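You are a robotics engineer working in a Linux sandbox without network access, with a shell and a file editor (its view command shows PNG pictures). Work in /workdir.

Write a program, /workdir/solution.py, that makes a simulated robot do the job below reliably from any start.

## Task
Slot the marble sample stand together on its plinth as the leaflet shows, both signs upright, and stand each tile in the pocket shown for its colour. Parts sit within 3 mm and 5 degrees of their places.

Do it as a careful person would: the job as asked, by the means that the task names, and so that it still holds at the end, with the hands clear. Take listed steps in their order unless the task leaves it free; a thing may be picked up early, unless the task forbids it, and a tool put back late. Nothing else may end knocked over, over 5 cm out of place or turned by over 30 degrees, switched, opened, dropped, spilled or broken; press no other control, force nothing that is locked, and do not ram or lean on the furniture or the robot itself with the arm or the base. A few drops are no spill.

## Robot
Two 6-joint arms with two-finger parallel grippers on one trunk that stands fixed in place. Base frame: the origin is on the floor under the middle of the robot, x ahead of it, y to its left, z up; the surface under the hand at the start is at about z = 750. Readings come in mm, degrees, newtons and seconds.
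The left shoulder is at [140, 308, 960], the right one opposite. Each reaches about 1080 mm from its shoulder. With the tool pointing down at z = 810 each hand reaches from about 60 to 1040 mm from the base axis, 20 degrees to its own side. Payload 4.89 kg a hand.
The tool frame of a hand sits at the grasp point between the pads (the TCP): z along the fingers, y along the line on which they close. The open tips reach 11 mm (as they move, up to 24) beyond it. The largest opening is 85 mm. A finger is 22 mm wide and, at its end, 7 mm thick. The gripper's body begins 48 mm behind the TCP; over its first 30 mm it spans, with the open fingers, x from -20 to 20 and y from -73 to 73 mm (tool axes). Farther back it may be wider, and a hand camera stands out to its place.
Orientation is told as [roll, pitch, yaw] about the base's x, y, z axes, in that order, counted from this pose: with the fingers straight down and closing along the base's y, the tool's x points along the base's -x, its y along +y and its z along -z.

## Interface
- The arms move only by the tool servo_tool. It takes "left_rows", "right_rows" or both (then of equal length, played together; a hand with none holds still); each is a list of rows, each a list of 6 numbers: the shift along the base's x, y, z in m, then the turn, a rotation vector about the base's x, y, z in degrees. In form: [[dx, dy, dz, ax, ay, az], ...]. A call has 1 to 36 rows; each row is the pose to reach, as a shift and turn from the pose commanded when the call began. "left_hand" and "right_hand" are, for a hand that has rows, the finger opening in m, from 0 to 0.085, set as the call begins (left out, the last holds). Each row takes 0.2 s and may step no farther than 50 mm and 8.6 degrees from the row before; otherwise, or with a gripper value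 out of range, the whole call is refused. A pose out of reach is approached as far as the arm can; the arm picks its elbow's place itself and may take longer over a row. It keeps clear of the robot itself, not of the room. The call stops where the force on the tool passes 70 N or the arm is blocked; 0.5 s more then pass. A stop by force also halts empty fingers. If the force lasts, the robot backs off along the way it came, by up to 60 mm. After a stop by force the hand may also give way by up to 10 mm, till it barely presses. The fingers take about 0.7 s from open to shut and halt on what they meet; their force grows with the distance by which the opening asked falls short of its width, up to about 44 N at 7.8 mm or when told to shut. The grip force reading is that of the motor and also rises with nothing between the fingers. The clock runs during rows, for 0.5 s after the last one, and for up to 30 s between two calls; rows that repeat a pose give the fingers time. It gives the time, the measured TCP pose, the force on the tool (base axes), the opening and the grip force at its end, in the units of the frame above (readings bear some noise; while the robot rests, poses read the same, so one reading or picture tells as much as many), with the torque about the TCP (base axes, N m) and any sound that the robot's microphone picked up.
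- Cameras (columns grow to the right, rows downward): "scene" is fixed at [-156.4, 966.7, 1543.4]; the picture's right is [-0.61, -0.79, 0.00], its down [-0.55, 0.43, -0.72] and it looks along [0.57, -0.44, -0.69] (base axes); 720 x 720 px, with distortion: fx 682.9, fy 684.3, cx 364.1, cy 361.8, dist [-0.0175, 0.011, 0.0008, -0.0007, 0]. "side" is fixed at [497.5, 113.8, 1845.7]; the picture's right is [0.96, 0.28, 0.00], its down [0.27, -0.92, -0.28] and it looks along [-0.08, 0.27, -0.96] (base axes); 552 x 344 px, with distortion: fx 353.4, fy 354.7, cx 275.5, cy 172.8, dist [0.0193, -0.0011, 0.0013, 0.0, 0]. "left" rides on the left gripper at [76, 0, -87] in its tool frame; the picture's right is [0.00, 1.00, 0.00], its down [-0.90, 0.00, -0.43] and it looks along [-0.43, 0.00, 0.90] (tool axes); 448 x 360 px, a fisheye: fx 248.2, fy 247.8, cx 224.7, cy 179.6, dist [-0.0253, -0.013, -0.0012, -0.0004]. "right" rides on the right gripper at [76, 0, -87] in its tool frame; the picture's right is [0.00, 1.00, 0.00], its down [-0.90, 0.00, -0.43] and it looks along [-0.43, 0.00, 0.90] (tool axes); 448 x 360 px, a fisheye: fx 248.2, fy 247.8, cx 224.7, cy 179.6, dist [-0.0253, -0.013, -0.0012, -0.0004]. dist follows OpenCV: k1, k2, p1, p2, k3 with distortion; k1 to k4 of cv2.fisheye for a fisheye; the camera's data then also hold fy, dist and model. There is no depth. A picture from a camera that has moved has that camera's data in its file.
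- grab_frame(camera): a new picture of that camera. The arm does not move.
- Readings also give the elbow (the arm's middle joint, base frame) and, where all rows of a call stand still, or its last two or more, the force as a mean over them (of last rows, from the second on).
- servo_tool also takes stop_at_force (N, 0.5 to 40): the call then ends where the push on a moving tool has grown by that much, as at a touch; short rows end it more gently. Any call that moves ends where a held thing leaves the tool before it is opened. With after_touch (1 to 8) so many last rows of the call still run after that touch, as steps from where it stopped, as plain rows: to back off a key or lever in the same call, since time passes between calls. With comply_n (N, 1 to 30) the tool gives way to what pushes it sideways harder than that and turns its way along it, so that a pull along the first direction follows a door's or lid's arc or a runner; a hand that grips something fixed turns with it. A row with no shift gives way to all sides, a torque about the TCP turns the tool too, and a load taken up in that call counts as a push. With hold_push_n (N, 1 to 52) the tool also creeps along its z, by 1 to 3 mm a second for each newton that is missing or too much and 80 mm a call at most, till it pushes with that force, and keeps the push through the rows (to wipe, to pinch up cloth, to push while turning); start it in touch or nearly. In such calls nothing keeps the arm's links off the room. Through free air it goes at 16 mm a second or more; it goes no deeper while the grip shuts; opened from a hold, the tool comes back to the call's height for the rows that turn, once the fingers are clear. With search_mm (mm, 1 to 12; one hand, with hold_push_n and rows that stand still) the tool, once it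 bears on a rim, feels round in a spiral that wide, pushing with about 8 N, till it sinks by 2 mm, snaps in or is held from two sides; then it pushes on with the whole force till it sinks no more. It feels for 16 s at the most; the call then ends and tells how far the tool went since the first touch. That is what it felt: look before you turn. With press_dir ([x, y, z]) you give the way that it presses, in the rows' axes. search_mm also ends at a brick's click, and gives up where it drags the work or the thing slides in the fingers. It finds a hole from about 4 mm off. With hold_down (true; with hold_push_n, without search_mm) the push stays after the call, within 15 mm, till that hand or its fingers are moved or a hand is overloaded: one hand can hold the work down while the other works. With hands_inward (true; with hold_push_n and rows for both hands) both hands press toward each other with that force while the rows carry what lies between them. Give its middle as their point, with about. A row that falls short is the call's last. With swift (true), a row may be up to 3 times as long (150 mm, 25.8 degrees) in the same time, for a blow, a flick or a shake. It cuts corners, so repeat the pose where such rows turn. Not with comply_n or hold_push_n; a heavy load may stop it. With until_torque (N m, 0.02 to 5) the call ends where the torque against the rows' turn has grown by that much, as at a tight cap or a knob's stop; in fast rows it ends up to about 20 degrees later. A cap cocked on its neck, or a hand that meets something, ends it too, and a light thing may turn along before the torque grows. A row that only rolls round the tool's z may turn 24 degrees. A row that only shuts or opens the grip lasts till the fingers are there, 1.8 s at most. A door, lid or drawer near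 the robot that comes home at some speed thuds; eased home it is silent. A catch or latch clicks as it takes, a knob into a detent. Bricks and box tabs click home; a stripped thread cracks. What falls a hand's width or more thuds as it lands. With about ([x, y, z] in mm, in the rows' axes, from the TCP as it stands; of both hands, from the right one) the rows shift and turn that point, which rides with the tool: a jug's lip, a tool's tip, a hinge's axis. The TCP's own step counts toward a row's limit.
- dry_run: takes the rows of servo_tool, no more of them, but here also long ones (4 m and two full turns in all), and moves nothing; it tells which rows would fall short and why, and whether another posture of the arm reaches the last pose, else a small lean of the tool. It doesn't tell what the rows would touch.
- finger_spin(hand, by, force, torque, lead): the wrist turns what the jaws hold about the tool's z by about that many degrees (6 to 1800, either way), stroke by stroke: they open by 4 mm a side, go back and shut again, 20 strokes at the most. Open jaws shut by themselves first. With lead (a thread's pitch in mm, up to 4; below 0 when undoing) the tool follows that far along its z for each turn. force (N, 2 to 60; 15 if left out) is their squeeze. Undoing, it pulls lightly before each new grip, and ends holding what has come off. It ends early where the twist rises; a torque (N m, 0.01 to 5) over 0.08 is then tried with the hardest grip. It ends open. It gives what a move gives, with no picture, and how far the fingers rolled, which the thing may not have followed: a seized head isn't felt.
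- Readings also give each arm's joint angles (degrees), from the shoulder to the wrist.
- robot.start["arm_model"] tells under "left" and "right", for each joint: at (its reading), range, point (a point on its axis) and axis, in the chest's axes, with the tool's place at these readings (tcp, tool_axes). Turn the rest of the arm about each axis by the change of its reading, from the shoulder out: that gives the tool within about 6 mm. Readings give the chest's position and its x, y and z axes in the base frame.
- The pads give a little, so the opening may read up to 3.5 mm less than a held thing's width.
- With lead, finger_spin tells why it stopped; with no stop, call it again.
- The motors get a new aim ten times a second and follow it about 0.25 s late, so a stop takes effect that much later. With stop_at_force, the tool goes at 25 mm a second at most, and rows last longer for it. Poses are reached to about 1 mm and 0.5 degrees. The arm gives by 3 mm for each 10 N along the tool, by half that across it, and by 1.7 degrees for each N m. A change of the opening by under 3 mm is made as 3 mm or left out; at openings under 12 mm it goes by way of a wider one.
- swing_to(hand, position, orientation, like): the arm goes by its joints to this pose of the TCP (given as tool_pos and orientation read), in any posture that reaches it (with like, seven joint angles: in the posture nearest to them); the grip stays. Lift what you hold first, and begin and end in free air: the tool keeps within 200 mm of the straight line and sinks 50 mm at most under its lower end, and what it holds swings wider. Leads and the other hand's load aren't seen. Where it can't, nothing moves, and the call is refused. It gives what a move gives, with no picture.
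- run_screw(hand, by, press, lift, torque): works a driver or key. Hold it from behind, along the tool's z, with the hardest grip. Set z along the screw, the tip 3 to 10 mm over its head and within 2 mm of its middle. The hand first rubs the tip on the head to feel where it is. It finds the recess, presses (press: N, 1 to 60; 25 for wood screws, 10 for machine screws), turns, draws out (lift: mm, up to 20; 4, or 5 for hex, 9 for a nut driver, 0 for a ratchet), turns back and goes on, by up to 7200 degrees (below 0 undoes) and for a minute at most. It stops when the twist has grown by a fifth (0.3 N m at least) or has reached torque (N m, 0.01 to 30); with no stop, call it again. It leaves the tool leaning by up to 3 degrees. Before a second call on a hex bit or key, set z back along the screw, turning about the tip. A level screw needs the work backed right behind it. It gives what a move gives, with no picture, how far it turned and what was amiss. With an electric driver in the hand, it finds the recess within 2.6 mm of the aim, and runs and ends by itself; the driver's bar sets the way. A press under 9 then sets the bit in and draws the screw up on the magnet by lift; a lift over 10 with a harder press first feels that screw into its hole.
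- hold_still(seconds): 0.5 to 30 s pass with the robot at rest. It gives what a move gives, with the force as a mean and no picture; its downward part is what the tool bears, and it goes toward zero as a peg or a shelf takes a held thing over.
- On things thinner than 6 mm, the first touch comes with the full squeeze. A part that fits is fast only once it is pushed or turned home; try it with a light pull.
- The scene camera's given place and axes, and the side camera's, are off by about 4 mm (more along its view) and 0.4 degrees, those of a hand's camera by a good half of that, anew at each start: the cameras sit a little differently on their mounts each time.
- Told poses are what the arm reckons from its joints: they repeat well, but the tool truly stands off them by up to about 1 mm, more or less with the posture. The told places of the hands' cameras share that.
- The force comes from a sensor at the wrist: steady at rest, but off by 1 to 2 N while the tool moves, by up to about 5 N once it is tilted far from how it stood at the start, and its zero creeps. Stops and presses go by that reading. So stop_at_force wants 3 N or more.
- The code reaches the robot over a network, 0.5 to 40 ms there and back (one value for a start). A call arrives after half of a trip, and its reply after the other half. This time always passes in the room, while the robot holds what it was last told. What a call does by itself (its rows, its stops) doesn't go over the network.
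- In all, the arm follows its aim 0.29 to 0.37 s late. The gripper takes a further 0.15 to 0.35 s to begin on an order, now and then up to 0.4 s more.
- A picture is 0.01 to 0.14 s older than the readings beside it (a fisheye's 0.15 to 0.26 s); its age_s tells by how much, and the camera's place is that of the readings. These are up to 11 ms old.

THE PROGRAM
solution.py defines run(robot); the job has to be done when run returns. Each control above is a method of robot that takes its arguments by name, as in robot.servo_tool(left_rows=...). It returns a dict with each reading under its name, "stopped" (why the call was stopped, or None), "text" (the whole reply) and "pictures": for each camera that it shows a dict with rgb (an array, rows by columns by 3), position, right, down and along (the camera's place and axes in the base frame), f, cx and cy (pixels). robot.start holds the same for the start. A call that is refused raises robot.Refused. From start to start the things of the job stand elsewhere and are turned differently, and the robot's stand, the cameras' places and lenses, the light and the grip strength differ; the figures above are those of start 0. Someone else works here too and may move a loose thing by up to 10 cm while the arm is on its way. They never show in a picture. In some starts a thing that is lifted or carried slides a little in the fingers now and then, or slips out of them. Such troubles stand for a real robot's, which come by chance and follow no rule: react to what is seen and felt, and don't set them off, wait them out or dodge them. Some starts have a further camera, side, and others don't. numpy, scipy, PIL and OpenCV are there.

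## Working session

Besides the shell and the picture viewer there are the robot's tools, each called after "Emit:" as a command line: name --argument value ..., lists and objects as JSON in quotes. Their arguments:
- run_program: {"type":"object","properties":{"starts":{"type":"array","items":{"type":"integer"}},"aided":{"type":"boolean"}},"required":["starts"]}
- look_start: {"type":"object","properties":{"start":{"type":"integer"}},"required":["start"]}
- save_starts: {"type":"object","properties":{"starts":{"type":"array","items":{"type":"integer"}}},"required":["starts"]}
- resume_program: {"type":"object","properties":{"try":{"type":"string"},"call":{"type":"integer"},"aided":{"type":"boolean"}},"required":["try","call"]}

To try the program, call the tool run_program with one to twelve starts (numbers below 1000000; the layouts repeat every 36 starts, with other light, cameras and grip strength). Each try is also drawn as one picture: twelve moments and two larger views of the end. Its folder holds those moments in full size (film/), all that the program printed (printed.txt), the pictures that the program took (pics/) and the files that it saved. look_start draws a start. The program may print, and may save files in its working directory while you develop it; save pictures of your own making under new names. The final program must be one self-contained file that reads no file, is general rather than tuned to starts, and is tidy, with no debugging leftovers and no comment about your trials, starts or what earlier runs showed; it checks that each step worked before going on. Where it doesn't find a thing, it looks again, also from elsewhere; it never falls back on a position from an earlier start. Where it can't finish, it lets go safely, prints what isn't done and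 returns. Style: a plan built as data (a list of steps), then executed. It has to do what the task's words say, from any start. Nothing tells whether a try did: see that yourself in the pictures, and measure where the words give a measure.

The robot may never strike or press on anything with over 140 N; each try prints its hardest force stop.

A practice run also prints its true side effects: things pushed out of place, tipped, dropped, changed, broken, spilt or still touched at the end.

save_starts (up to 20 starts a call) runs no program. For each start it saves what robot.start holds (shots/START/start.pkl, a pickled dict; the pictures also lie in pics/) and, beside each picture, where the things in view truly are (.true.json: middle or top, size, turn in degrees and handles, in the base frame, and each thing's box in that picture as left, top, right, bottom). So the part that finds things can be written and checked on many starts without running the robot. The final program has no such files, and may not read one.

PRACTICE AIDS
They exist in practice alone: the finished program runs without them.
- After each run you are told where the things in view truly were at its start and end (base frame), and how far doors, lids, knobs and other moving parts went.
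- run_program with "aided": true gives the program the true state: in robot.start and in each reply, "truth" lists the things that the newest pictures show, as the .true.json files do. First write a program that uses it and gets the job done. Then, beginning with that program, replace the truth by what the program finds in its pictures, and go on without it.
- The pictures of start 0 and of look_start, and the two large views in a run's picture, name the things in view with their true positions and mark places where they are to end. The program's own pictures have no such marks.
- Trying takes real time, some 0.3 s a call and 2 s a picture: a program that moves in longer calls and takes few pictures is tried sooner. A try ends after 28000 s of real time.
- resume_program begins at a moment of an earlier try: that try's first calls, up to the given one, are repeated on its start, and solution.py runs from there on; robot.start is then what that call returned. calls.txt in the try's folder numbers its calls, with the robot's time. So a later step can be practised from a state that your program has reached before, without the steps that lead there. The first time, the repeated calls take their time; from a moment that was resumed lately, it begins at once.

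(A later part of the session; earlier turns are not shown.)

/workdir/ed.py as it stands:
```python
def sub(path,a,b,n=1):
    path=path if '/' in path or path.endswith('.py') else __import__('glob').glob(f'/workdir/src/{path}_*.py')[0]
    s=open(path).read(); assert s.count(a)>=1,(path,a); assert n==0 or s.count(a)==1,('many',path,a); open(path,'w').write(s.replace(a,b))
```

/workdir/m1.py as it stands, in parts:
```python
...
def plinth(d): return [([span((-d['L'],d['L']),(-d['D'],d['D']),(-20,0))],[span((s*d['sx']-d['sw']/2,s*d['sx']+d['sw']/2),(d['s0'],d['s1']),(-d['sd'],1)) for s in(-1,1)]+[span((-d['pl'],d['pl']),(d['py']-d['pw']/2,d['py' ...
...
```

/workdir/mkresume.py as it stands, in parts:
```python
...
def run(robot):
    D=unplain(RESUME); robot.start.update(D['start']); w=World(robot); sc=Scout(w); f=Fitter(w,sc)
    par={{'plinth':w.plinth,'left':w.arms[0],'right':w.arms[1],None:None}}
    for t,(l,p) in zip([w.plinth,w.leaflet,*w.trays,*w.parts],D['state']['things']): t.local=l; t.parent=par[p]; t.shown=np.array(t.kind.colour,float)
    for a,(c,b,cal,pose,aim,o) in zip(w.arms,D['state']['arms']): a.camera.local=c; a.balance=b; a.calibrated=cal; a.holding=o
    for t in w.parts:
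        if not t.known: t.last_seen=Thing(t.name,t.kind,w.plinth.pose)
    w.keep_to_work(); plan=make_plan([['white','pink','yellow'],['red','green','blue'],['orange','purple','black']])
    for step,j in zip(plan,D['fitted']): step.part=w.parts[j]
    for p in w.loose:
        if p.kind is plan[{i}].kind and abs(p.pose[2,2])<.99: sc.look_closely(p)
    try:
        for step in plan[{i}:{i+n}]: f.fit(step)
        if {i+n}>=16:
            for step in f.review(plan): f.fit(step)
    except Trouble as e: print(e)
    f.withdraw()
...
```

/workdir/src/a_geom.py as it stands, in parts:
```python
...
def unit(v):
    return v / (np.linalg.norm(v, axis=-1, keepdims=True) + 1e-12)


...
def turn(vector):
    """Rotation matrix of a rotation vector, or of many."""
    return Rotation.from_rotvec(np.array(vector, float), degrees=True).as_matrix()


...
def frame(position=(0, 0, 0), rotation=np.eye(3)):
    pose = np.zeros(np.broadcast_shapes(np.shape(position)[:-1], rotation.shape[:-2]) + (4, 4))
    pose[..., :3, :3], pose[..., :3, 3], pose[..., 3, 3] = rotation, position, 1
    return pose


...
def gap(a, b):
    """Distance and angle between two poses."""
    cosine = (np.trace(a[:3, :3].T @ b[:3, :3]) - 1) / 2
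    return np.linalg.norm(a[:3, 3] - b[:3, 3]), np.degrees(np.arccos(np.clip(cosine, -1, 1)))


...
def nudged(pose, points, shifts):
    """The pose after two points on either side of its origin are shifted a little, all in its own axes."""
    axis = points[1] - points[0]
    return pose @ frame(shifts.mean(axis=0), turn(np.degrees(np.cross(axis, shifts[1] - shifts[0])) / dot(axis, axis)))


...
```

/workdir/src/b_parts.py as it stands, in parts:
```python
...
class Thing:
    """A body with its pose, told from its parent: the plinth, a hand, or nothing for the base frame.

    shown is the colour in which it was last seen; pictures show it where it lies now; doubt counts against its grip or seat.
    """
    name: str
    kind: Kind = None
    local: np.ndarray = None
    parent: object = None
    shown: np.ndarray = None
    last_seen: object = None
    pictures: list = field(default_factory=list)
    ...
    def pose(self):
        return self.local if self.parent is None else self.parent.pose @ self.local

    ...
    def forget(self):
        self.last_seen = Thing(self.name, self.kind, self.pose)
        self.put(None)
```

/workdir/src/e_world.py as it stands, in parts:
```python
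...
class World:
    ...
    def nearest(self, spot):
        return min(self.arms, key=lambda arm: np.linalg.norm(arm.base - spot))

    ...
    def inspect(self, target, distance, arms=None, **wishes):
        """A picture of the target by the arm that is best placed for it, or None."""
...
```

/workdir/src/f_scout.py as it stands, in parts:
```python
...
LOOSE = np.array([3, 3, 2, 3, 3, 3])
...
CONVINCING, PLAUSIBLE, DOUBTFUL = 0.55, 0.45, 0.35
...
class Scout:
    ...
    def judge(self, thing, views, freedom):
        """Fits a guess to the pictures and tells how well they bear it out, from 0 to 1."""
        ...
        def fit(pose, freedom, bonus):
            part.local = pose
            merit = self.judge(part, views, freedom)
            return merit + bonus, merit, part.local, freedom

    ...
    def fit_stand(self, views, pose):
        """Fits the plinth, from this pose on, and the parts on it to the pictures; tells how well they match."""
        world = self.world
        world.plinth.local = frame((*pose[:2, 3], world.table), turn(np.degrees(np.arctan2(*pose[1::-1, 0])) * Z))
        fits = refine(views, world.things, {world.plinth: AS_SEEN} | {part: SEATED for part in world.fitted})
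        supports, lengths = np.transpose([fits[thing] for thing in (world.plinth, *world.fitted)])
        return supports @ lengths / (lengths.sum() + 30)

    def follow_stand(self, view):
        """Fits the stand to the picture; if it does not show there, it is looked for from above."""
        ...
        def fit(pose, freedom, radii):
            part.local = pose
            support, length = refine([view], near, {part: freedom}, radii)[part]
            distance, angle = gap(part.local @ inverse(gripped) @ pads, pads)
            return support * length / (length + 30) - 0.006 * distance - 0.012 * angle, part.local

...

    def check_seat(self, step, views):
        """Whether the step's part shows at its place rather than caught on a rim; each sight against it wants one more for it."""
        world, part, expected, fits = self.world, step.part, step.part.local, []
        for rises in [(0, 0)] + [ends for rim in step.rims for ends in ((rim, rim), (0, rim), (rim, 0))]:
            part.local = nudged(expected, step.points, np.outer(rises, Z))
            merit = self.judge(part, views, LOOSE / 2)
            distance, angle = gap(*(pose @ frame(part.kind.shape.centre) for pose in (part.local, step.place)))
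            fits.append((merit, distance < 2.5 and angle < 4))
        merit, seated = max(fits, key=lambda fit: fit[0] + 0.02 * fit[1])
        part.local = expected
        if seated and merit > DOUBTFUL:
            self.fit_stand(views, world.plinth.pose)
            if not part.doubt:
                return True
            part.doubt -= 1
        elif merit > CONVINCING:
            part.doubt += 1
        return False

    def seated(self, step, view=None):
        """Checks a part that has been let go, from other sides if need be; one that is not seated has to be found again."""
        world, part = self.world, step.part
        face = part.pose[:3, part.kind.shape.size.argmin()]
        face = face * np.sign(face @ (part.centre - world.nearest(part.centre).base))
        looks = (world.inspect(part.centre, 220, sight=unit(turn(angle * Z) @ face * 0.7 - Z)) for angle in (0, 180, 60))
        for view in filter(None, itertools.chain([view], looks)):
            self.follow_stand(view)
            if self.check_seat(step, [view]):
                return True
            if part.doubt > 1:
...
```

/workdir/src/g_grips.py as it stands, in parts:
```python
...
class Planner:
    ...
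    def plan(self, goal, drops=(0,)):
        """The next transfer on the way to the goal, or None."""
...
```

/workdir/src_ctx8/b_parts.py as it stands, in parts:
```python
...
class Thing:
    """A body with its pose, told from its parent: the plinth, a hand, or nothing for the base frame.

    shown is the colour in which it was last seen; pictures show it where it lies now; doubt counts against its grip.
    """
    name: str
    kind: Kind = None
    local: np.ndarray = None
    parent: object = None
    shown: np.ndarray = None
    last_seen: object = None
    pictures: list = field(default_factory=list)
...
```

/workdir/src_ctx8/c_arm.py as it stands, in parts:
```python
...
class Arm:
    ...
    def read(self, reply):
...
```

```bash
cd /workdir && cat runs/021_start33/notes.txt | sed 's/  */ /g' | cut -c1-160 | tail -40
```

```text
 [987s #88 v22] confirm 0.68 (0.0 -0.3 0.0)(0.1 0.0 0.2) z143.1 tilt1.1 ERR(-0.3 -0.1 0.8)t180/1
 [992s #90 v22] grip 0.0->5.9 F (-1.3 -0.3 0.4) lag (0.2 -0.1 -0.2)
 [993s #91 v22] held w5.9 F (0.3 -0.5 -0.7)
 [1001s #94 v23] in hand 0.75 (0.3 0.2 -0.0)(0.0 0.0 0.1) ERR(-0.2 0.4 0.9)t97/11
 [1012s #98 v23] grip 0.0->5.9 F (-4.2 -2.1 -1.9) lag (-0.1 0.3 0.3)
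 [1014s #99 v23] grip 15.9->15.9 F (-0.4 -0.5 0.0) lag (0.2 0.0 -0.1)
 [1015s #100 v23] handed w5.9 F (-4.2 -2.1 -1.9)
 [1028s #105 v24] in hand 0.63 (3.9 0.1 9.1)(0.1 5.2 0.2) ERR(-0.1 -0.1 0.2)t0/0 ERR(-0.5 -0.0 -10.7)t0/5
 !! [1028s #105 v24] the header sign: the header sign has slid, or its place has moved
[1030s #106 v24] the header sign r STAGE c6.3 w6 drop0.0 tip (-0.3 -0.0 42.6) way (0.6 0.0 -0.8)
 [1032s #108 v25] in hand 0.82 (-0.0 0.0 -0.0)(-0.0 0.0 0.0) ERR(-1.3 0.3 -10.6)t5/0
 [1033s #110 v26] in hand 0.78 (-0.0 0.0 -0.0)(0.0 0.0 0.0) ERR(-1.1 -0.5 -10.5)t5/0
 [1037s #111] stopped: stopped in row 16 (right hand): the force on the tool changed by as much as was asked; the commanded pose now lies on the row's line, as 
 [1039s #112 v26] grip 29.9->30.0 F (-0.3 -1.5 -0.8) lag (0.0 0.0 0.0)
[1051s #118 v28] the header sign l final c0.4 w6 drop0 tip (-35.0 0.0 18.0) way (-0.0 -0.0 -1.0)
 [1054s #120 v29] confirm 0.67 (0.2 0.1 0.2)(-0.0 -0.0 0.0) z-0.1 tilt0.0 ERR(0.0 -0.4 -0.1)t0/0
 [1055s #122 v30] confirm 0.68 (-0.1 0.4 -0.0)(-0.0 -0.0 -0.1) z-0.1 tilt0.0 ERR(-0.1 -0.1 -0.1)t0/0
 [1060s #124 v30] grip 0.0->5.9 F (0.4 -0.2 0.5) lag (0.3 0.1 0.5)
 [1062s #125 v30] held w5.9 F (0.2 0.0 -0.7)
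 [1065s #127 v31] in hand 0.64 (0.1 -0.0 -0.0)(-0.0 0.0 0.0) ERR(-0.3 0.3 0.3)t0/0
 [1065s #127 v31] stand 0.91 (-0.4 0.1 -0.4)(-0.1 -0.0 -0.1)
 [1067s #129 v32] in hand 0.63 (0.2 0.0 4.9)(0.0 -0.1 0.1) ERR(-0.5 0.3 -0.6)t0/0 ERR(-0.7 0.3 -5.4)t0/0
 [1067s #129 v32] stand 0.89 (0.4 -0.3 0.4)(0.0 -0.0 0.0)
 !! [1067s #129 v32] the header sign: the header sign has slid, or its place has moved
[1068s #130 v32] the header sign l final c0.1 w6 drop0 tip (-34.8 -0.0 23.3) way (0.0 -0.0 -1.0)
 [1070s #132 v33] in hand 0.69 (-0.0 0.0 0.0)(0.0 -0.0 0.0) ERR(-0.9 0.1 -5.1)t0/0
 [1070s #132 v33] stand 0.90 (-0.1 -0.3 -0.0)(0.0 0.0 -0.0)
 [1072s #134 v34] in hand 0.67 (0.0 -0.0 0.0)(-0.0 0.0 -0.0) ERR(-0.9 0.1 -5.1)t0/0
 [1072s #134 v34] stand 0.90 (-0.0 0.0 0.0)(-0.0 0.0 -0.0)
 [1074s #135 v34] give 0.1 F (-0.3 0.3 0.6) M (-0.5 -0.4 0.2) at (0.4 -0.2 19.3 0.3 0.3 24.6)
 [1076s #136 v34] give 0.6 F (0.0 0.7 0.4) M (-1.1 -0.1 0.2) at (0.5 0.1 19.2 0.5 0.5 19.2)
 [1077s #137 v34] give 0.3 F (-0.1 0.1 0.6) M (-0.2 0.0 0.1) at (0.6 0.3 17.2 0.6 0.7 17.2)
 [1079s #138 v34] give -0.0 F (-0.8 0.5 0.4) M (-0.8 -0.1 0.5) at (0.4 -0.3 4.7 0.1 0.5 16.4)
 [1081s #139 v34] give 0.6 F (-0.6 0.6 0.7) M (-0.9 0.4 0.2) at (0.1 0.0 5.1 0.1 0.1 5.1)
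 [1082s #140 v34] give 0.5 F (-0.1 0.5 0.4) M (-0.8 0.1 0.2) at (0.1 -0.2 2.6 0.1 -0.1 2.6)
 [1084s #142 v35] in hand 0.72 (0.2 0.0 -0.0)(0.0 0.0 0.1) ERR(-0.3 -0.0 -5.0)t0/0
 [1086s #143 v35] grip 29.9->30.0 F (0.0 -0.1 0.8) lag (0.0 -0.2 0.1)
 [1090s #146 v36] stand 0.84 (0.1 0.7 -0.3)(0.0 -0.0 -0.1)
 [1090s #146 v36] stand 0.84 (0.0 -0.0 -0.1)(-0.0 -0.0 0.0)
 [1090s #146 v36] seat the header sign True 0.77/0.77 (-0.1 -0.3 -0.0)(0.0 -0.0 -0.0) ERR(-0.2 0.5 0.1)t0/0
```

```bash
cd /workdir && cat runs/021_start33/notes.txt | sed 's/  */ /g' | cut -c1-160 | head -48
```

```text
[817s #5 v1] the header sign l HAND c32.9 w50 drop0.0 tip (88.0 -4.5 25.2) way (-0.0 -1.0 -0.2)
 [827s #7 v2] confirm 0.50 (-0.5 -0.1 -0.1)(0.3 -0.2 -0.0) z-0.3 tilt22.7 ERR(-0.8 0.6 -0.4)t113/23
 [828s #9 v3] confirm 0.70 (-0.2 -0.2 0.2)(-0.1 -0.0 -0.0) z-0.5 tilt22.9 ERR(-1.0 0.4 -0.2)t113/23
 [834s #12 v3] grip 40.0->49.7 F (1.3 -1.1 2.5) lag (0.5 -0.3 0.8)
 [835s #13 v3] held w49.7 F (-0.2 -0.8 -0.6)
 [840s #15 v4] in hand 0.58 (-2.5 -0.2 2.5)(0.2 0.8 -0.4) ERR(-0.5 1.6 -1.3)t133/47 ERR(1.8 0.3 -0.6)t133/47
 [850s #18 v4] grip 0.0->5.9 F (1.3 0.4 -0.1) lag (-0.4 -0.0 0.2)
 [851s #19 v4] grip 59.7->59.7 F (-0.6 -2.0 0.5) lag (-0.2 -0.1 -0.1)
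 [853s #20 v4] handed w5.9 F (1.3 0.4 -0.1)
 [862s #24 v5] in hand 0.39 (-0.0 -0.0 -0.0)(-0.0 -0.1 -0.0) ERR(1.6 -0.2 -0.7)t179/0
 [864s #26 v6] in hand 0.44 (-0.0 0.1 -0.0)(0.1 -0.0 0.1) ERR(2.5 -0.3 -0.1)t179/0
 [868s #27] stopped: stopped in row 15 (right hand): the force on the tool changed by as much as was asked; the commanded pose now lies on the row's line, as fa
 [869s #28 v6] grip 29.9->30.0 F (-1.4 -1.4 -1.2) lag (0.0 0.0 0.0)
[884s #36 v8] the header sign l final c0.4 w6 drop0 tip (-35.0 0.0 25.0) way (-0.1 0.0 -1.0)
 [892s #40 v9] confirm 0.70 (0.7 0.7 0.3)(-0.0 0.0 -0.3) z-0.1 tilt0.0 
 [894s #42 v10] confirm 0.72 (-0.1 -0.1 -0.0)(-0.0 -0.0 0.1) z-0.1 tilt0.0 
 [898s #44 v10] grip 0.0->5.9 F (0.5 -0.2 0.4) lag (-0.3 0.2 -0.3)
 [900s #45 v10] held w5.9 F (0.2 -0.1 -0.5)
 [903s #47 v11] in hand 0.61 (-0.0 -0.0 0.0)(-0.0 -0.0 0.0) ERR(0.4 -0.0 0.0)t180/0
 [903s #47 v11] stand 0.87 (0.2 -0.1 0.5)(0.0 -0.1 -0.1)
 [905s #49 v12] in hand 0.64 (-0.0 0.0 0.0)(-0.0 -0.0 0.1) ERR(0.5 -0.3 -0.3)t180/0
 [905s #49 v12] stand 0.90 (0.3 0.0 -0.0)(0.0 0.0 -0.1)
 [907s #50 v12] give 0.3 F (-0.1 -0.7 0.1) M (1.2 -0.3 -0.3) at (-0.4 0.3 18.9 -0.5 -0.7 24.9)
 [909s #51 v12] give -0.1 F (0.1 -0.2 0.3) M (0.5 -0.1 -0.1) at (-0.2 -0.4 18.4 -0.2 -1.1 19.5)
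 [910s #52 v12] give 0.2 F (0.3 -0.4 -0.1) M (0.8 0.1 0.1) at (-0.5 -0.3 17.1 -0.5 -0.6 16.0)
 [912s #53 v12] give 2.7 F (0.0 -0.7 5.1) M (5.2 0.7 0.2) at (-0.9 0.1 8.0 -1.0 -0.2 16.7)
 [917s #54 v12] give 2.1 F (-0.6 -0.6 3.9) M (4.2 0.9 0.0) at (-0.9 0.1 7.6 -1.0 0.4 16.3)
 [919s #55 v12] give 2.4 F (0.4 -0.5 4.6) M (4.6 0.2 -0.1) at (-0.2 0.1 7.7 -0.4 -0.2 16.7)
 [923s #56 v12] give 1.8 F (0.1 -0.3 3.4) M (3.7 -0.4 -0.4) at (0.1 -0.4 7.4 -0.1 -0.3 17.1)
 [926s #57 v12] give 2.1 F (0.0 -0.4 4.0) M (4.3 0.7 0.1) at (-1.2 0.3 7.4 -1.4 0.3 16.8)
 [930s #58 v12] give 1.6 F (0.5 -0.5 3.0) M (3.3 -0.4 -0.6) at (-1.3 -0.5 7.2 -1.5 -0.0 16.6)
 [932s #59 v12] give 1.7 F (0.1 -0.3 3.2) M (3.3 0.5 -0.4) at (0.8 0.2 7.5 0.6 0.3 16.9)
 [937s #60 v12] give 1.9 F (0.3 -0.5 3.7) M (3.5 0.2 0.0) at (0.7 -0.4 7.2 0.5 0.3 16.9)
 [939s #61 v12] give 1.7 F (0.4 -0.5 3.2) M (3.4 0.4 -0.4) at (-2.0 -0.4 7.1 -2.2 0.2 16.8)
 [943s #62 v12] give 1.6 F (-0.1 -0.3 2.9) M (3.4 -0.3 -0.1) at (-1.7 -0.8 6.9 -2.0 -0.3 17.1)
 [945s #64 v13] in hand 0.62 (0.1 0.1 -0.0)(-0.0 0.0 0.1) ERR(-0.3 -0.5 0.7)t179/0
 [947s #65 v13] grip 29.9->30.0 F (0.4 0.2 -0.1) lag (-0.2 -0.0 0.4)
 [951s #68 v14] stand 0.77 (-0.2 0.2 -0.1)(-0.0 0.0 0.0)
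 [951s #68 v14] seat the header sign False 0.32/0.72 (-0.1 -0.4 0.0)(-0.0 -0.0 0.0) ERR(0.5 -0.1 -7.7)t180/0
 [954s #70 v15] stand 0.63 (0.2 0.2 0.2)(0.1 0.0 -0.0)
 [954s #70 v15] seat the header sign False 0.48/0.62 (-0.1 -0.6 0.0)(0.0 0.0 0.1) ERR(0.9 -0.3 -7.4)t180/0
 !! [954s #70 v15] the header sign: it does not sit in its place
 [978s #83 v20] read_sign (1.1 -0.1 49.6)(0.1 180.0 0.0)
 [978s #83 v20] seek []
[978s #83 v20] the header sign l HAND c17.1 w6 drop0.0 tip (35.0 0.0 32.0) way (0.1 0.0 1.0)
 [984s #86 v21] confirm 0.68 (-0.3 0.9 0.0)(0.0 0.1 0.2) z143.2 tilt1.1 ERR(-0.3 0.3 0.7)t180/1
 [987s #88 v22] confirm 0.68 (0.0 -0.3 0.0)(0.1 0.0 0.2) z143.1 tilt1.1 ERR(-0.3 -0.1 0.8)t180/1
 [992s #90 v22] grip 0.0->5.9 F (-1.3 -0.3 0.4) lag (0.2 -0.1 -0.2)
```

```bash
cd /workdir && grep -E "in hand.*ERR.*ERR" runs/01[578]_start*/notes.txt runs/021*/notes.txt | sed -E 's/runs.//; s/notes.txt: *//; s/ #[0-9]+//; s/-0\.0/0/g; s/0\.0/0/g' | cut -c1-170; grep -h "in hand" runs/01[578]_start*/notes.txt | wc -l
```

```text
015_start12/[535s v83] in hand 0.63 (0.1 -0.1 -0.1)(0 -1.1 0) ERR(0.8 0.5 0.2)t0/0 ERR(0.9 0.7 0.4)t0/1
015_start13/[551s v83] in hand 0.59 (1.0 -0.1 0)(0 -4.7 0) ERR(0.9 -0.1 0.5)t0/0 ERR(1.0 0.4 0.6)t0/5
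015_start15/[415s v65] in hand 0.60 (-0.1 0.1 4.0)(-0.1 3.3 0) ERR(0.5 -0.5 3.8)t1/0 ERR(0.4 -1.0 -0.5)t1/3
015_start15/[457s v68] in hand 0.60 (0.7 0.1 -0.6)(-0.1 -3.7 0) ERR(-0.1 -1.0 -0.4)t4/0 ERR(-0.3 -0.2 0.6)t4/4
015_start15/[488s v75] in hand 0.72 (0.8 0 1.8)(-0.1 -0.3 0) ERR(0.1 0.3 2.2)t0/0 ERR(0 -0.2 0.4)t0/0
015_start15/[564s v88] in hand 0.76 (0.3 0.2 7.6)(0 2.3 0) ERR(0.4 -0.5 7.2)t0/0 ERR(0.2 -0.5 -0.5)t0/2
015_start15/[568s v89] in hand 0.77 (0.3 0.1 0)(0 -2.0 0) ERR(-0.7 0.4 0.2)t3/0 ERR(-0.7 1.0 0.3)t3/2
015_start16/[602s v93] in hand 0.82 (0 -0.1 1.3)(0 0.3 0.1) ERR(-0.2 0.4 0)t0/0 ERR(-0.2 0.1 -1.2)t0/0
015_start21/[430s v69] in hand 0.64 (0.5 0.1 4.4)(0.1 0.8 -0.1) ERR(-0.4 0.7 4.0)t3/0 ERR(-0.5 0.8 -0.1)t3/1
015_start22/[195s v29] in hand 0.44 (-2.6 -0.1 -0.1)(0 -5.2 0) ERR(6.2 -0.5 3.5)t7/0 ERR(4.3 -0.4 -0.5)t7/5
015_start22/[549s v93] in hand 0.79 (-0.3 0.1 3.1)(-0.1 0.5 0) ERR(-0.5 0.2 2.9)t0/0 ERR(-0.7 0.8 -0.1)t0/1
015_start22/[579s v99] in hand 0.69 (0.1 0.1 5.4)(0 1.3 0) ERR(0.3 1.7 6.0)t1/0 ERR(0.2 0.7 0.6)t1/1
015_start4/[564s v95] in hand 0.76 (0.2 0.3 8.0)(-0.1 0.3 0) ERR(-0.8 1.1 7.0)t0/0 ERR(-1.0 0.8 -1.0)t0/0
015_start8/[125s v18] in hand 0.72 (0.5 0 4.2)(0 -0.9 0.1) ERR(0.2 0.2 3.2)t1/0 ERR(0.1 0.2 -1.4)t1/1
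015_start8/[319s v49] in hand 0.74 (0.1 0.1 9.0)(0 0 0) ERR(-0.3 -0.6 1.9)t2/0 ERR(-0.4 -0.6 -7.1)t2/0
015_start8/[359s v56] in hand 0.71 (0 0.1 7.2)(0 2.3 0) ERR(0.2 0.5 6.8)t1/0 ERR(0.1 0.7 -0.5)t1/2
017_start29/[342s v48] in hand 0.88 (-0.6 0.3 3.6)(-0.1 -0.1 0.1) ERR(-0.2 -0.8 3.9)t0/0 ERR(-0.3 -1.1 0.3)t0/0
017_start29/[518s v74] in hand 0.76 (-0.1 0.1 9.7)(0 0.2 0.1) ERR(-0.2 -0.8 3.8)t4/0 ERR(-0.3 -0.8 -6.0)t4/0
017_start29/[664s v99] in hand 0.76 (0 0.1 3.2)(0 0.6 0) ERR(-0.1 0.6 2.7)t1/0 ERR(-0.2 0.2 -0.4)t1/0
017_start29/[1016s v159] in hand 0.82 (-1.0 0.2 5.0)(-0.1 0.7 0) ERR(-0.3 -1.5 4.9)t0/0 ERR(-0.5 -0.9 -0.1)t0/1
017_start31/[275s v37] in hand 0.56 (2.2 0 17.4)(0.1 -1.3 -0.2) ERR(0.1 -1.9 25.8)t0/0 ERR(0.2 -1.6 7.8)t0/1
017_start31/[278s v38] in hand 0.73 (0.6 0.1 6.5)(0 0.1 0.1) ERR(0 -1.5 7.9)t2/0 ERR(-0.1 -1.4 1.4)t2/0
017_start31/[528s v71] in hand 0.76 (-2.0 0 -2.9)(0 7.1 -0.1) ERR(0.7 -0.1 -6.3)t8/0 ERR(-0.7 -0.1 0.4)t8/7
017_start31/[583s v74] in hand 0.77 (-2.8 0 -3.1)(0 8.0 0) ERR(-0.9 -0.1 -6.5)t8/0 ERR(-1.9 -0.1 0.9)t8/8
017_start31/[693s v83] in hand 0.82 (-2.4 0 -2.0)(0 7.2 0) ERR(0.5 0.1 -1.3)t7/0 ERR(-0.5 0.2 0.9)t7/7
017_start31/[740s v86] in hand 0.81 (-2.1 0 -1.0)(0 6.3 0.1) ERR(-0.1 0 -0.5)t7/0 ERR(-0.9 0 0.6)t7/6
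017_start31/[749s v88] in hand 0.89 (1.0 0 -0.5)(0 -3.3 -0.1) ERR(-0.7 0.7 -0.1)t4/0 ERR(-0.2 0.7 0.4)t4/3
017_start31/[1144s v159] in hand 0.88 (-2.0 0 -3.4)(0 0.3 -0.1) ERR(-0.2 0 -4.9)t0/0 ERR(-0.3 -0.1 -0.8)t0/0
017_start34/[584s v85] in hand 0.80 (0.9 0.2 1.2)(-0.2 0 0.1) ERR(1.0 -1.2 0.2)t58/47 ERR(0 -2.2 0.1)t58/47
017_start35/[139s v18] in hand 0.79 (-0.6 0.3 0.8)(-0.1 -0.1 0.1) ERR(1.0 -0.4 -0.2)t90/0 ERR(0.1 -0.7 -0.4)t90/0
017_start35/[644s v103] in hand 0.50 (-2.3 0.2 -4.5)(0 5.4 0) ERR(0.2 -6.9 -8.1)t15/0 ERR(-0.1 -4.9 -1.7)t15/5
017_start35/[690s v106] in hand 0.59 (-1.5 0 -5.7)(0 -0.6 0.1) ERR(0.2 -7.4 -3.8)t14/0 ERR(0.2 -7.4 2.0)t14/0
017_start35/[748s v115] in hand 0.57 (-0.7 0.1 -3.5)(0 1.4 0.1) ERR(-0.4 -5.7 -6.4)t13/1 ERR(-0.5 -5.3 -2.4)t13/1
017_start35/[806s v119] in hand 0.70 (-2.8 -0.1 1.7)(0.1 10.7 -0.3) ERR(-0.4 -5.6 -2.0)t11/0 ERR(-0.2 -1.5 0.5)t11/10
017_start35/[1031s v157] in hand 0.70 (-3.4 -0.2 0.1)(0.1 11.0 -0.3) ERR(-0.6 -4.2 -4.6)t11/0 ERR(-0.2 -0.1 -0.1)t11/11
017_start35/[1102s v170] in hand 0.71 (-3.4 -0.2 -0.3)(0 10.6 -0.3) ERR(-0.8 -4.3 -4.7)t11/0 ERR(-0.6 -0.3 0.1)t11/10
017_start35/[1235s v195] in hand 0.63 (-2.9 -0.1 -1.3)(0.1 10.1 -0.3) ERR(-0.7 -4.3 -5.1)t11/0 ERR(-0.5 -1.1 0.3)t11/10
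018_start31/[391s v58] in hand 0.85 (0.9 -0.1 4.9)(0 -2.5 -0.2) ERR(-0.5 -0.1 4.0)t2/0 ERR(-0.6 -0.1 0.5)t2/2
018_start31/[1022s v176] in hand 0.81 (-0.6 -0.1 -1.2)(0 0.9 0) ERR(0.3 0.2 -0.7)t0/0 ERR(0.4 0.1 0.5)t0/1
018_start34/[286s v37] in hand 0.76 (0.5 0.2 0.3)(-0.1 -2.7 -0.1) ERR(1.1 -0.7 0)t90/0 ERR(-0.5 -0.5 -0.1)t90/3
018_start34/[334s v45] in hand 0.64 (4.5 0 4.4)(-0.1 0.4 0.1) ERR(-0.1 0.2 5.5)t0/0 ERR(-0.1 0.2 -0.8)t0/0
018_start34/[446s v61] in hand 0.88 (0.1 0 2.8)(0 0.2 0.1) ERR(-0.3 0.7 2.7)t0/0 ERR(-0.1 0.7 -0.1)t0/0
018_start34/[839s v123] in hand 0.64 (0.6 0 5.6)(0 -0.5 0) ERR(0.1 0.4 5.8)t0/0 ERR(0.1 0.8 0.2)t0/1
018_start34/[981s v148] in hand 0.67 (-0.2 0 -0.2)(0 1.6 0) ERR(-0.9 0.1 0.3)t0/0 ERR(-0.9 -0.7 0.2)t0/2
018_start35/[1475s v229] in hand 0.80 (0.1 0.1 0)(0 -2.2 0) ERR(0.1 -0.2 -0.2)t2/0 ERR(0 0.4 -0.2)t2/2
021_start33/[840s v4] in hand 0.58 (-2.5 -0.2 2.5)(0.2 0.8 -0.4) ERR(-0.5 1.6 -1.3)t133/47 ERR(1.8 0.3 -0.6)t133/47
021_start33/[1028s v24] in hand 0.63 (3.9 0.1 9.1)(0.1 5.2 0.2) ERR(-0.1 -0.1 0.2)t0/0 ERR(-0.5 0 -10.7)t0/5
021_start33/[1067s v32] in hand 0.63 (0.2 0 4.9)(0 -0.1 0.1) ERR(-0.5 0.3 -0.6)t0/0 ERR(-0.7 0.3 -5.4)t0/0
1039
```

```bash
cd /workdir && python mkresume.py 18 34 158 14 1
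```

```text
call 544
```

Emit:
resume_program --try "018_start34" --call 544 --aided true

```text
start 34: the program ran to its end; ended at 1085 s after 26 calls; force stops 0; side effects: ms rail1 was dropped, not set down; ms sign was dropped, not set down; ms white was dropped, not set down; ms plate was dropped, not set down; ms cheek1 was dropped, not set down; ms yellow was dropped, not set down; picture: runs/022_start34/film.png
truly, at the start (base frame, mm): slate plinth middle [612.0, 355.0, 760.0], turned 172.0 degrees; stepped side middle [643.0, 767.0, 829.0], turned -86.0 degrees; stepped side middle [614.0, -8.0, 829.0], turned -86.0 degrees; sample rail middle [440.0, 611.0, 774.0], turned -85.0 degrees; white marble tile middle [637.0, 169.0, 784.0], turned -86.0 degrees; pink marble tile middle [593.0, 683.0, 784.0], turned -86.0 degrees; yellow marble tile middle [584.0, 70.0, 784.0], turned -86.0 degrees; sample rail middle [522.0, 697.0, 774.0], turned 86.0 degrees; red marble tile middle [669.0, 593.0, 784.0], turned -86.0 degrees; green marble tile middle [517.0, 161.0, 784.0], turned -86.0 degrees; blue marble tile middle [663.0, 688.0, 784.0], turned -86.0 degrees; sample rail middle [463.0, 82.0, 774.0], turned -86.0 degrees; orange marble tile middle [644.0, 74.0, 784.0], turned -86.0 degrees; purple marble tile middle [577.0, 165.0, 784.0], turned -86.0 degrees; black marble tile middle [599.0, 589.0, 784.0], turned -86.0 degrees; header sign middle [707.0, 99.0, 779.0], turned -86.0 degrees
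truly, at the end (base frame, mm): slate plinth middle [612.0, 355.0, 760.0], turned 172.0 degrees; stepped side middle [504.0, 364.0, 833.0], turned 171.0 degrees; stepped side middle [718.0, 332.0, 833.0], turned 172.0 degrees; sample rail middle [617.0, 392.0, 787.0], turned -8.0 degrees; white marble tile middle [683.0, 382.0, 816.0], turned 172.0 degrees; pink marble tile middle [593.0, 683.0, 784.0], turned -86.0 degrees; yellow marble tile middle [552.0, 401.0, 816.0], turned -8.0 degrees; sample rail middle [607.0, 321.0, 835.0], turned 172.0 degrees; red marble tile middle [678.0, 347.0, 840.0], turned 172.0 degrees; green marble tile middle [612.0, 357.0, 840.0], turned 171.0 degrees; blue marble tile middle [548.0, 366.0, 840.0], turned 172.0 degrees; sample rail middle [613.0, 357.0, 811.0], turned -8.0 degrees; orange marble tile middle [672.0, 312.0, 864.0], turned 172.0 degrees; purple marble tile middle [607.0, 321.0, 864.0], turned 172.0 degrees; black marble tile middle [542.0, 331.0, 864.0], turned 171.0 degrees; header sign middle [603.0, 297.0, 911.0], turned -8.0 degrees
```

```bash
cd /workdir && cat runs/022_start34/notes.txt | sed 's/  */ /g' | cut -c1-160 | head -30; python mkresume.py 18 34 175 15 1
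```

```text
[1047s #4 v1] the yellow tile l final c4.4 w54 drop0 tip (0.0 3.0 30.0) way (0.0 0.9 -0.5)
 [1051s #6 v2] confirm 0.76 (0.1 -0.7 0.5)(-0.1 0.1 0.1) z0.6 tilt23.3 ERR(-0.7 -2.0 0.5)t68/23
 [1053s #8 v3] confirm 0.79 (0.0 0.4 -0.1)(0.0 -0.0 0.0) z0.3 tilt23.3 ERR(-0.7 -1.6 0.4)t68/23
 [1057s #10 v3] grip 44.0->54.0 F (2.2 -3.8 -2.6) lag (0.2 -0.1 0.5)
 [1060s #12 v3] held w54.0 F (2.4 -3.4 -4.2)
 [1066s #15 v4] in hand 0.69 (0.1 0.0 -0.2)(0.0 0.0 -0.0) ERR(-0.5 -0.8 -0.1)t179/0
 [1066s #15 v4] stand 0.83 (0.1 -0.3 -1.3)(-0.1 0.1 -0.1)
 [1069s #17 v5] in hand 0.74 (-0.1 0.0 -0.1)(-0.1 -0.0 0.0) ERR(-0.4 -1.2 0.6)t179/0
 [1069s #17 v5] stand 0.68 (-0.4 -0.2 0.4)(-0.1 0.0 -0.1)
 [1071s #18 v5] give -0.1 F (0.8 1.4 -0.1) M (0.9 0.1 -0.1) at (0.3 -0.5 10.2 0.3 -0.7 10.2)
 [1073s #19 v5] give 0.4 F (-0.6 2.5 1.1) M (0.5 0.7 -0.3) at (0.1 -0.6 8.3 0.1 -0.8 8.4)
 [1075s #21 v6] in hand 0.67 (-0.0 0.1 0.0)(-0.1 -0.0 -0.0) ERR(-0.4 -0.4 0.2)t180/0
 [1077s #22 v6] grip 78.0->78.3 F (-0.9 3.4 1.6) lag (-0.2 -0.3 0.3)
 [1079s #24 v7] stand 0.71 (0.1 0.3 0.7)(0.1 -0.1 0.1)
 [1079s #24 v7] stand 0.72 (-0.0 0.1 -0.0)(0.0 -0.0 -0.0)
 [1079s #24 v7] seat the yellow tile True 0.69/0.69 (-0.2 0.2 -0.0)(0.0 0.0 -0.0) ERR(-0.1 -0.2 0.5)t180/0
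call 603
```

```bash
cd /workdir && python - <<'EOF'
from ed import sub
sub('mkresume.py','''    for p in w.loose:
''','''    plan[{i}].part=next((p for p in w.fitted if p.kind is plan[{i}].kind and all(p is not st.part for st in plan)),None)
    for p in w.loose:
''')
EOF
python mkresume.py 18 34 175 15 1
```

```text
call 603
```

Emit:
resume_program --try "018_start34" --call 603 --aided true

```text
start 34: the program ran to its end; ended at 1183 s after 16 calls; force stops 0; side effects: ms rail1 was dropped, not set down; ms sign was dropped, not set down; ms white was dropped, not set down; ms plate was dropped, not set down; ms cheek1 was dropped, not set down; ms yellow was dropped, not set down; picture: runs/023_start34/film.png
truly, at the start (base frame, mm): slate plinth middle [612.0, 355.0, 760.0], turned 172.0 degrees; stepped side middle [643.0, 767.0, 829.0], turned -86.0 degrees; stepped side middle [614.0, -8.0, 829.0], turned -86.0 degrees; sample rail middle [440.0, 611.0, 774.0], turned -85.0 degrees; white marble tile middle [637.0, 169.0, 784.0], turned -86.0 degrees; pink marble tile middle [593.0, 683.0, 784.0], turned -86.0 degrees; yellow marble tile middle [584.0, 70.0, 784.0], turned -86.0 degrees; sample rail middle [522.0, 697.0, 774.0], turned 86.0 degrees; red marble tile middle [669.0, 593.0, 784.0], turned -86.0 degrees; green marble tile middle [517.0, 161.0, 784.0], turned -86.0 degrees; blue marble tile middle [663.0, 688.0, 784.0], turned -86.0 degrees; sample rail middle [463.0, 82.0, 774.0], turned -86.0 degrees; orange marble tile middle [644.0, 74.0, 784.0], turned -86.0 degrees; purple marble tile middle [577.0, 165.0, 784.0], turned -86.0 degrees; black marble tile middle [599.0, 589.0, 784.0], turned -86.0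 degrees; header sign middle [707.0, 99.0, 779.0], turned -86.0 degrees
truly, at the end (base frame, mm): slate plinth middle [612.0, 355.0, 760.0], turned 172.0 degrees; stepped side middle [504.0, 364.0, 833.0], turned 172.0 degrees; stepped side middle [718.0, 333.0, 833.0], turned 172.0 degrees; sample rail middle [618.0, 392.0, 787.0], turned -8.0 degrees; white marble tile middle [684.0, 383.0, 816.0], turned 172.0 degrees; pink marble tile middle [618.0, 392.0, 816.0], turned -8.0 degrees; yellow marble tile middle [552.0, 402.0, 816.0], turned -8.0 degrees; sample rail middle [607.0, 321.0, 835.0], turned 172.0 degrees; red marble tile middle [678.0, 347.0, 840.0], turned 172.0 degrees; green marble tile middle [613.0, 357.0, 840.0], turned 171.0 degrees; blue marble tile middle [548.0, 366.0, 840.0], turned 172.0 degrees; sample rail middle [613.0, 357.0, 811.0], turned -8.0 degrees; orange marble tile middle [672.0, 312.0, 864.0], turned 172.0 degrees; purple marble tile middle [607.0, 321.0, 864.0], turned 172.0 degrees; black marble tile middle [542.0, 331.0, 864.0], turned 171.0 degrees; header sign middle [602.0, 300.0, 918.0], turned -7.0 degrees
```

```bash
cd /workdir && cat runs/023_start34/notes.txt | grep -v " stand 0" | sed 's/  */ /g' | cut -c1-140 | grep -v "tile True\|rail True" | head -40
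```

```text
 [1161s #8 v2] seat the brass plate True 0.78/0.78 (-0.1 -0.2 0.0)(0.0 0.0 0.1) 
 [1161s #8 v2] seat the left side True 0.53/0.53 (0.1 -0.4 -0.0)(0.0 -0.0 0.1) ERR(0.3 -0.1 0.1)t0/0
 [1161s #8 v2] seat the right side True 0.59/0.59 (-0.5 -0.0 -0.0)(0.0 0.0 -0.2) ERR(-0.5 -0.8 0.0)t0/0
 [1161s #8 v2] seat the header sign False 0.53/0.66 (0.3 0.5 -0.0)(0.0 0.0 -0.0) ERR(-1.2 4.5 -6.9)t4/0
 [1171s #10 v3] seat the header sign False 0.68/0.70 (0.4 1.1 0.0)(0.0 0.0 -0.3) ERR(-0.9 5.0 -6.9)t4/0
 [1175s #12 v4] seat the header sign False 0.30/0.51 (0.4 1.0 0.0)(0.0 0.0 -0.4) ERR(-1.3 5.1 -6.7)t4/0
 [1180s #15 v5] seat the header sign True 0.67/0.67 (0.4 0.6 0.0)(0.0 0.0 -0.4) ERR(-0.9 4.3 -6.6)t4/0
```

```bash
cd /workdir && python - <<'EOF'
from ed import sub
s=open('src/f_scout.py').read()
a=s.index('    def check_seat(self, step, views):')
s=s[:a]+'''    def check_seat(self, step, views):
        """Whether the step's part shows at its place rather than caught on a rim, in these pictures and any that raised doubt."""
        world, part, expected, fits = self.world, step.part, step.part.local, []
        part.pictures = part.pictures + views
        for rises in [(0, 0)] + [ends for rim in step.rims for ends in ((rim, rim), (0, rim), (rim, 0))]:
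            part.local = nudged(expected, step.points, np.outer(rises, Z))
            merit = self.judge(part, part.pictures, LOOSE / 2)
            distance, angle = gap(*(pose @ frame(part.kind.shape.centre) for pose in (part.local, step.place)))
            fits.append((merit, distance < 2.5 and angle < 4))
        merit, seated = max(fits, key=lambda fit: fit[0] + 0.02 * fit[1])
        part.local = expected
        if seated and merit > DOUBTFUL:
            part.pictures = []
            self.fit_stand(views, world.plinth.pose)
        return not part.pictures

    def seated(self, step, view=None):
        """Checks a part that has been let go, from other sides if need be; one that is not seated has to be found again."""
        world, part = self.world, step.part
        face = part.pose[:3, part.kind.shape.size.argmin()]
        face = face * np.sign(face @ (part.centre - world.nearest(part.centre).base))
        looks = (world.inspect(part.centre, 220, sight=unit(turn(angle * Z) @ face * 0.7 - Z)) for angle in (0, 180, 60))
        for view in filter(None, itertools.chain([view], looks)):
            self.follow_stand(view)
            if self.check_seat(step, [view]):
                return True
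        part.forget()
        return False
'''
open('src/f_scout.py','w').write(s)
sub('src/b_parts.py','''doubt counts against its grip or seat.''','''doubt counts against its grip.''')
EOF
python mkresume.py 18 34 175 15 1
```

```text
call 603
```

Emit:
resume_program --try "018_start34" --call 603 --aided true

```text
start 34: the program ran to its end; ended at 1247 s after 50 calls; force stops 0; side effects: ms rail1 was dropped, not set down; ms sign was dropped, not set down; ms white was dropped, not set down; ms plate was dropped, not set down; ms cheek1 was dropped, not set down; ms yellow was dropped, not set down; picture: runs/024_start34/film.png
truly, at the start (base frame, mm): slate plinth middle [612.0, 355.0, 760.0], turned 172.0 degrees; stepped side middle [643.0, 767.0, 829.0], turned -86.0 degrees; stepped side middle [614.0, -8.0, 829.0], turned -86.0 degrees; sample rail middle [440.0, 611.0, 774.0], turned -85.0 degrees; white marble tile middle [637.0, 169.0, 784.0], turned -86.0 degrees; pink marble tile middle [593.0, 683.0, 784.0], turned -86.0 degrees; yellow marble tile middle [584.0, 70.0, 784.0], turned -86.0 degrees; sample rail middle [522.0, 697.0, 774.0], turned 86.0 degrees; red marble tile middle [669.0, 593.0, 784.0], turned -86.0 degrees; green marble tile middle [517.0, 161.0, 784.0], turned -86.0 degrees; blue marble tile middle [663.0, 688.0, 784.0], turned -86.0 degrees; sample rail middle [463.0, 82.0, 774.0], turned -86.0 degrees; orange marble tile middle [644.0, 74.0, 784.0], turned -86.0 degrees; purple marble tile middle [577.0, 165.0, 784.0], turned -86.0 degrees; black marble tile middle [599.0, 589.0, 784.0], turned -86.0 degrees; header sign middle [707.0, 99.0, 779.0], turned -86.0 degrees
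truly, at the end (base frame, mm): slate plinth middle [612.0, 355.0, 760.0], turned 172.0 degrees; stepped side middle [504.0, 364.0, 833.0], turned 172.0 degrees; stepped side middle [718.0, 333.0, 833.0], turned 172.0 degrees; sample rail middle [618.0, 392.0, 787.0], turned -8.0 degrees; white marble tile middle [684.0, 383.0, 816.0], turned 172.0 degrees; pink marble tile middle [618.0, 392.0, 816.0], turned -8.0 degrees; yellow marble tile middle [553.0, 402.0, 816.0], turned -8.0 degrees; sample rail middle [607.0, 321.0, 835.0], turned 172.0 degrees; red marble tile middle [678.0, 347.0, 840.0], turned 172.0 degrees; green marble tile middle [613.0, 357.0, 840.0], turned 171.0 degrees; blue marble tile middle [548.0, 366.0, 840.0], turned 172.0 degrees; sample rail middle [613.0, 357.0, 811.0], turned -8.0 degrees; orange marble tile middle [672.0, 312.0, 864.0], turned 172.0 degrees; purple marble tile middle [607.0, 321.0, 864.0], turned 172.0 degrees; black marble tile middle [542.0, 331.0, 864.0], turned 171.0 degrees; header sign middle [603.0, 296.0, 911.0], turned -8.0 degrees
```

```bash
cd /workdir && cat runs/024_start34/notes.txt | grep -v " stand 0" | sed 's/  */ /g' | cut -c1-140 | grep -v "tile True\|rail True" | head -40
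```

```text
 [1161s #8 v2] seat the brass plate True 0.75/0.75 (-0.1 -0.2 0.0)(0.0 0.0 0.1) 
 [1161s #8 v2] seat the left side True 0.53/0.53 (-0.0 -0.4 -0.0)(0.0 -0.0 0.1) ERR(0.2 0.0 -0.3)t0/0
 [1161s #8 v2] seat the right side True 0.57/0.57 (-0.4 -0.1 -0.0)(0.0 0.0 -0.2) ERR(-0.4 -0.9 -0.1)t0/0
 [1161s #8 v2] seat the header sign False 0.48/0.63 (0.3 0.5 -0.0)(0.0 0.0 0.0) ERR(-1.3 4.7 -7.2)t4/0
 [1171s #10 v3] seat the header sign False 0.52/0.61 (0.4 1.2 0.0)(0.0 0.0 -0.1) ERR(-0.9 5.3 -7.0)t4/0
 [1175s #12 v4] seat the header sign False 0.47/0.53 (0.4 1.1 0.0)(0.0 0.0 -0.2) ERR(-1.4 5.1 -6.6)t4/0
 [1182s #15 v5] seat the header sign False 0.43/0.48 (0.4 1.0 0.0)(0.0 0.0 -0.2) ERR(-1.0 5.0 -6.7)t4/0
 !! [1182s #15 v5] the header sign: it does not sit in its place
 [1204s #25 v10] read_sign (-0.1 -0.6 -0.4)(-0.0 0.0 0.0)
 [1204s #25 v10] seek []
[1204s #25 v10] the header sign l final c0.5 w6 drop0 tip (35.0 -0.0 18.0) way (0.1 -0.0 -1.0)
 [1209s #27 v11] confirm 0.63 (-0.3 -0.3 0.6)(-0.3 -0.1 -0.0) z134.9 tilt4.0 ERR(-0.6 0.6 0.2)t4/4
 [1211s #29 v12] confirm 0.72 (-0.0 -0.5 -0.2)(0.2 0.2 -0.1) z134.3 tilt4.2 ERR(-0.5 -0.0 0.0)t4/4
 [1217s #31 v12] grip 0.0->5.9 F (-0.6 -0.6 -0.7) lag (0.1 0.2 -0.3)
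 [1218s #32 v12] held w5.9 F (-0.1 0.4 -1.2)
 [1220s #34 v13] in hand 0.69 (0.2 0.1 -0.0)(0.0 0.0 0.0) ERR(-0.1 0.1 -0.1)t0/0
 [1222s #36 v14] in hand 0.71 (0.0 0.0 0.0)(0.0 0.0 0.0) ERR(0.2 -0.0 -0.3)t0/0
 [1225s #37 v14] give 0.1 F (0.1 -0.1 0.1) M (0.5 0.1 -0.2) at (-0.3 -0.3 24.8 -0.4 0.1 19.0)
 [1226s #38 v14] give 0.1 F (0.1 0.4 0.6) M (-0.5 0.2 0.2) at (0.0 0.5 18.8 0.0 0.9 18.7)
 [1228s #39 v14] give 0.3 F (-0.3 0.1 0.3) M (0.0 -0.5 0.0) at (-0.6 -0.2 16.8 -0.6 0.2 16.7)
 [1230s #40 v14] give -0.1 F (-0.4 1.0 0.4) M (-0.9 -0.9 0.2) at (-0.7 0.1 16.3 -1.0 -0.3 4.8)
 [1232s #41 v14] give 0.2 F (0.0 0.5 0.2) M (0.4 -0.3 -0.4) at (0.0 0.4 5.2 0.0 0.0 4.6)
 [1233s #42 v14] give 0.1 F (0.1 0.1 0.1) M (0.5 0.3 -0.3) at (0.1 0.2 2.6 0.1 -0.2 2.5)
 [1235s #44 v15] in hand 0.68 (0.0 -0.0 0.0)(-0.0 -0.0 0.0) ERR(-0.1 -0.3 -0.6)t0/0
 [1237s #45 v15] grip 29.9->30.0 F (-0.3 0.0 -0.7) lag (-0.2 0.2 0.1)
 [1243s #48 v16] seat the header sign True 0.73/0.73 (-0.3 0.1 -0.0)(0.0 -0.0 0.1) ERR(-0.4 0.2 -0.1)t0/0
```

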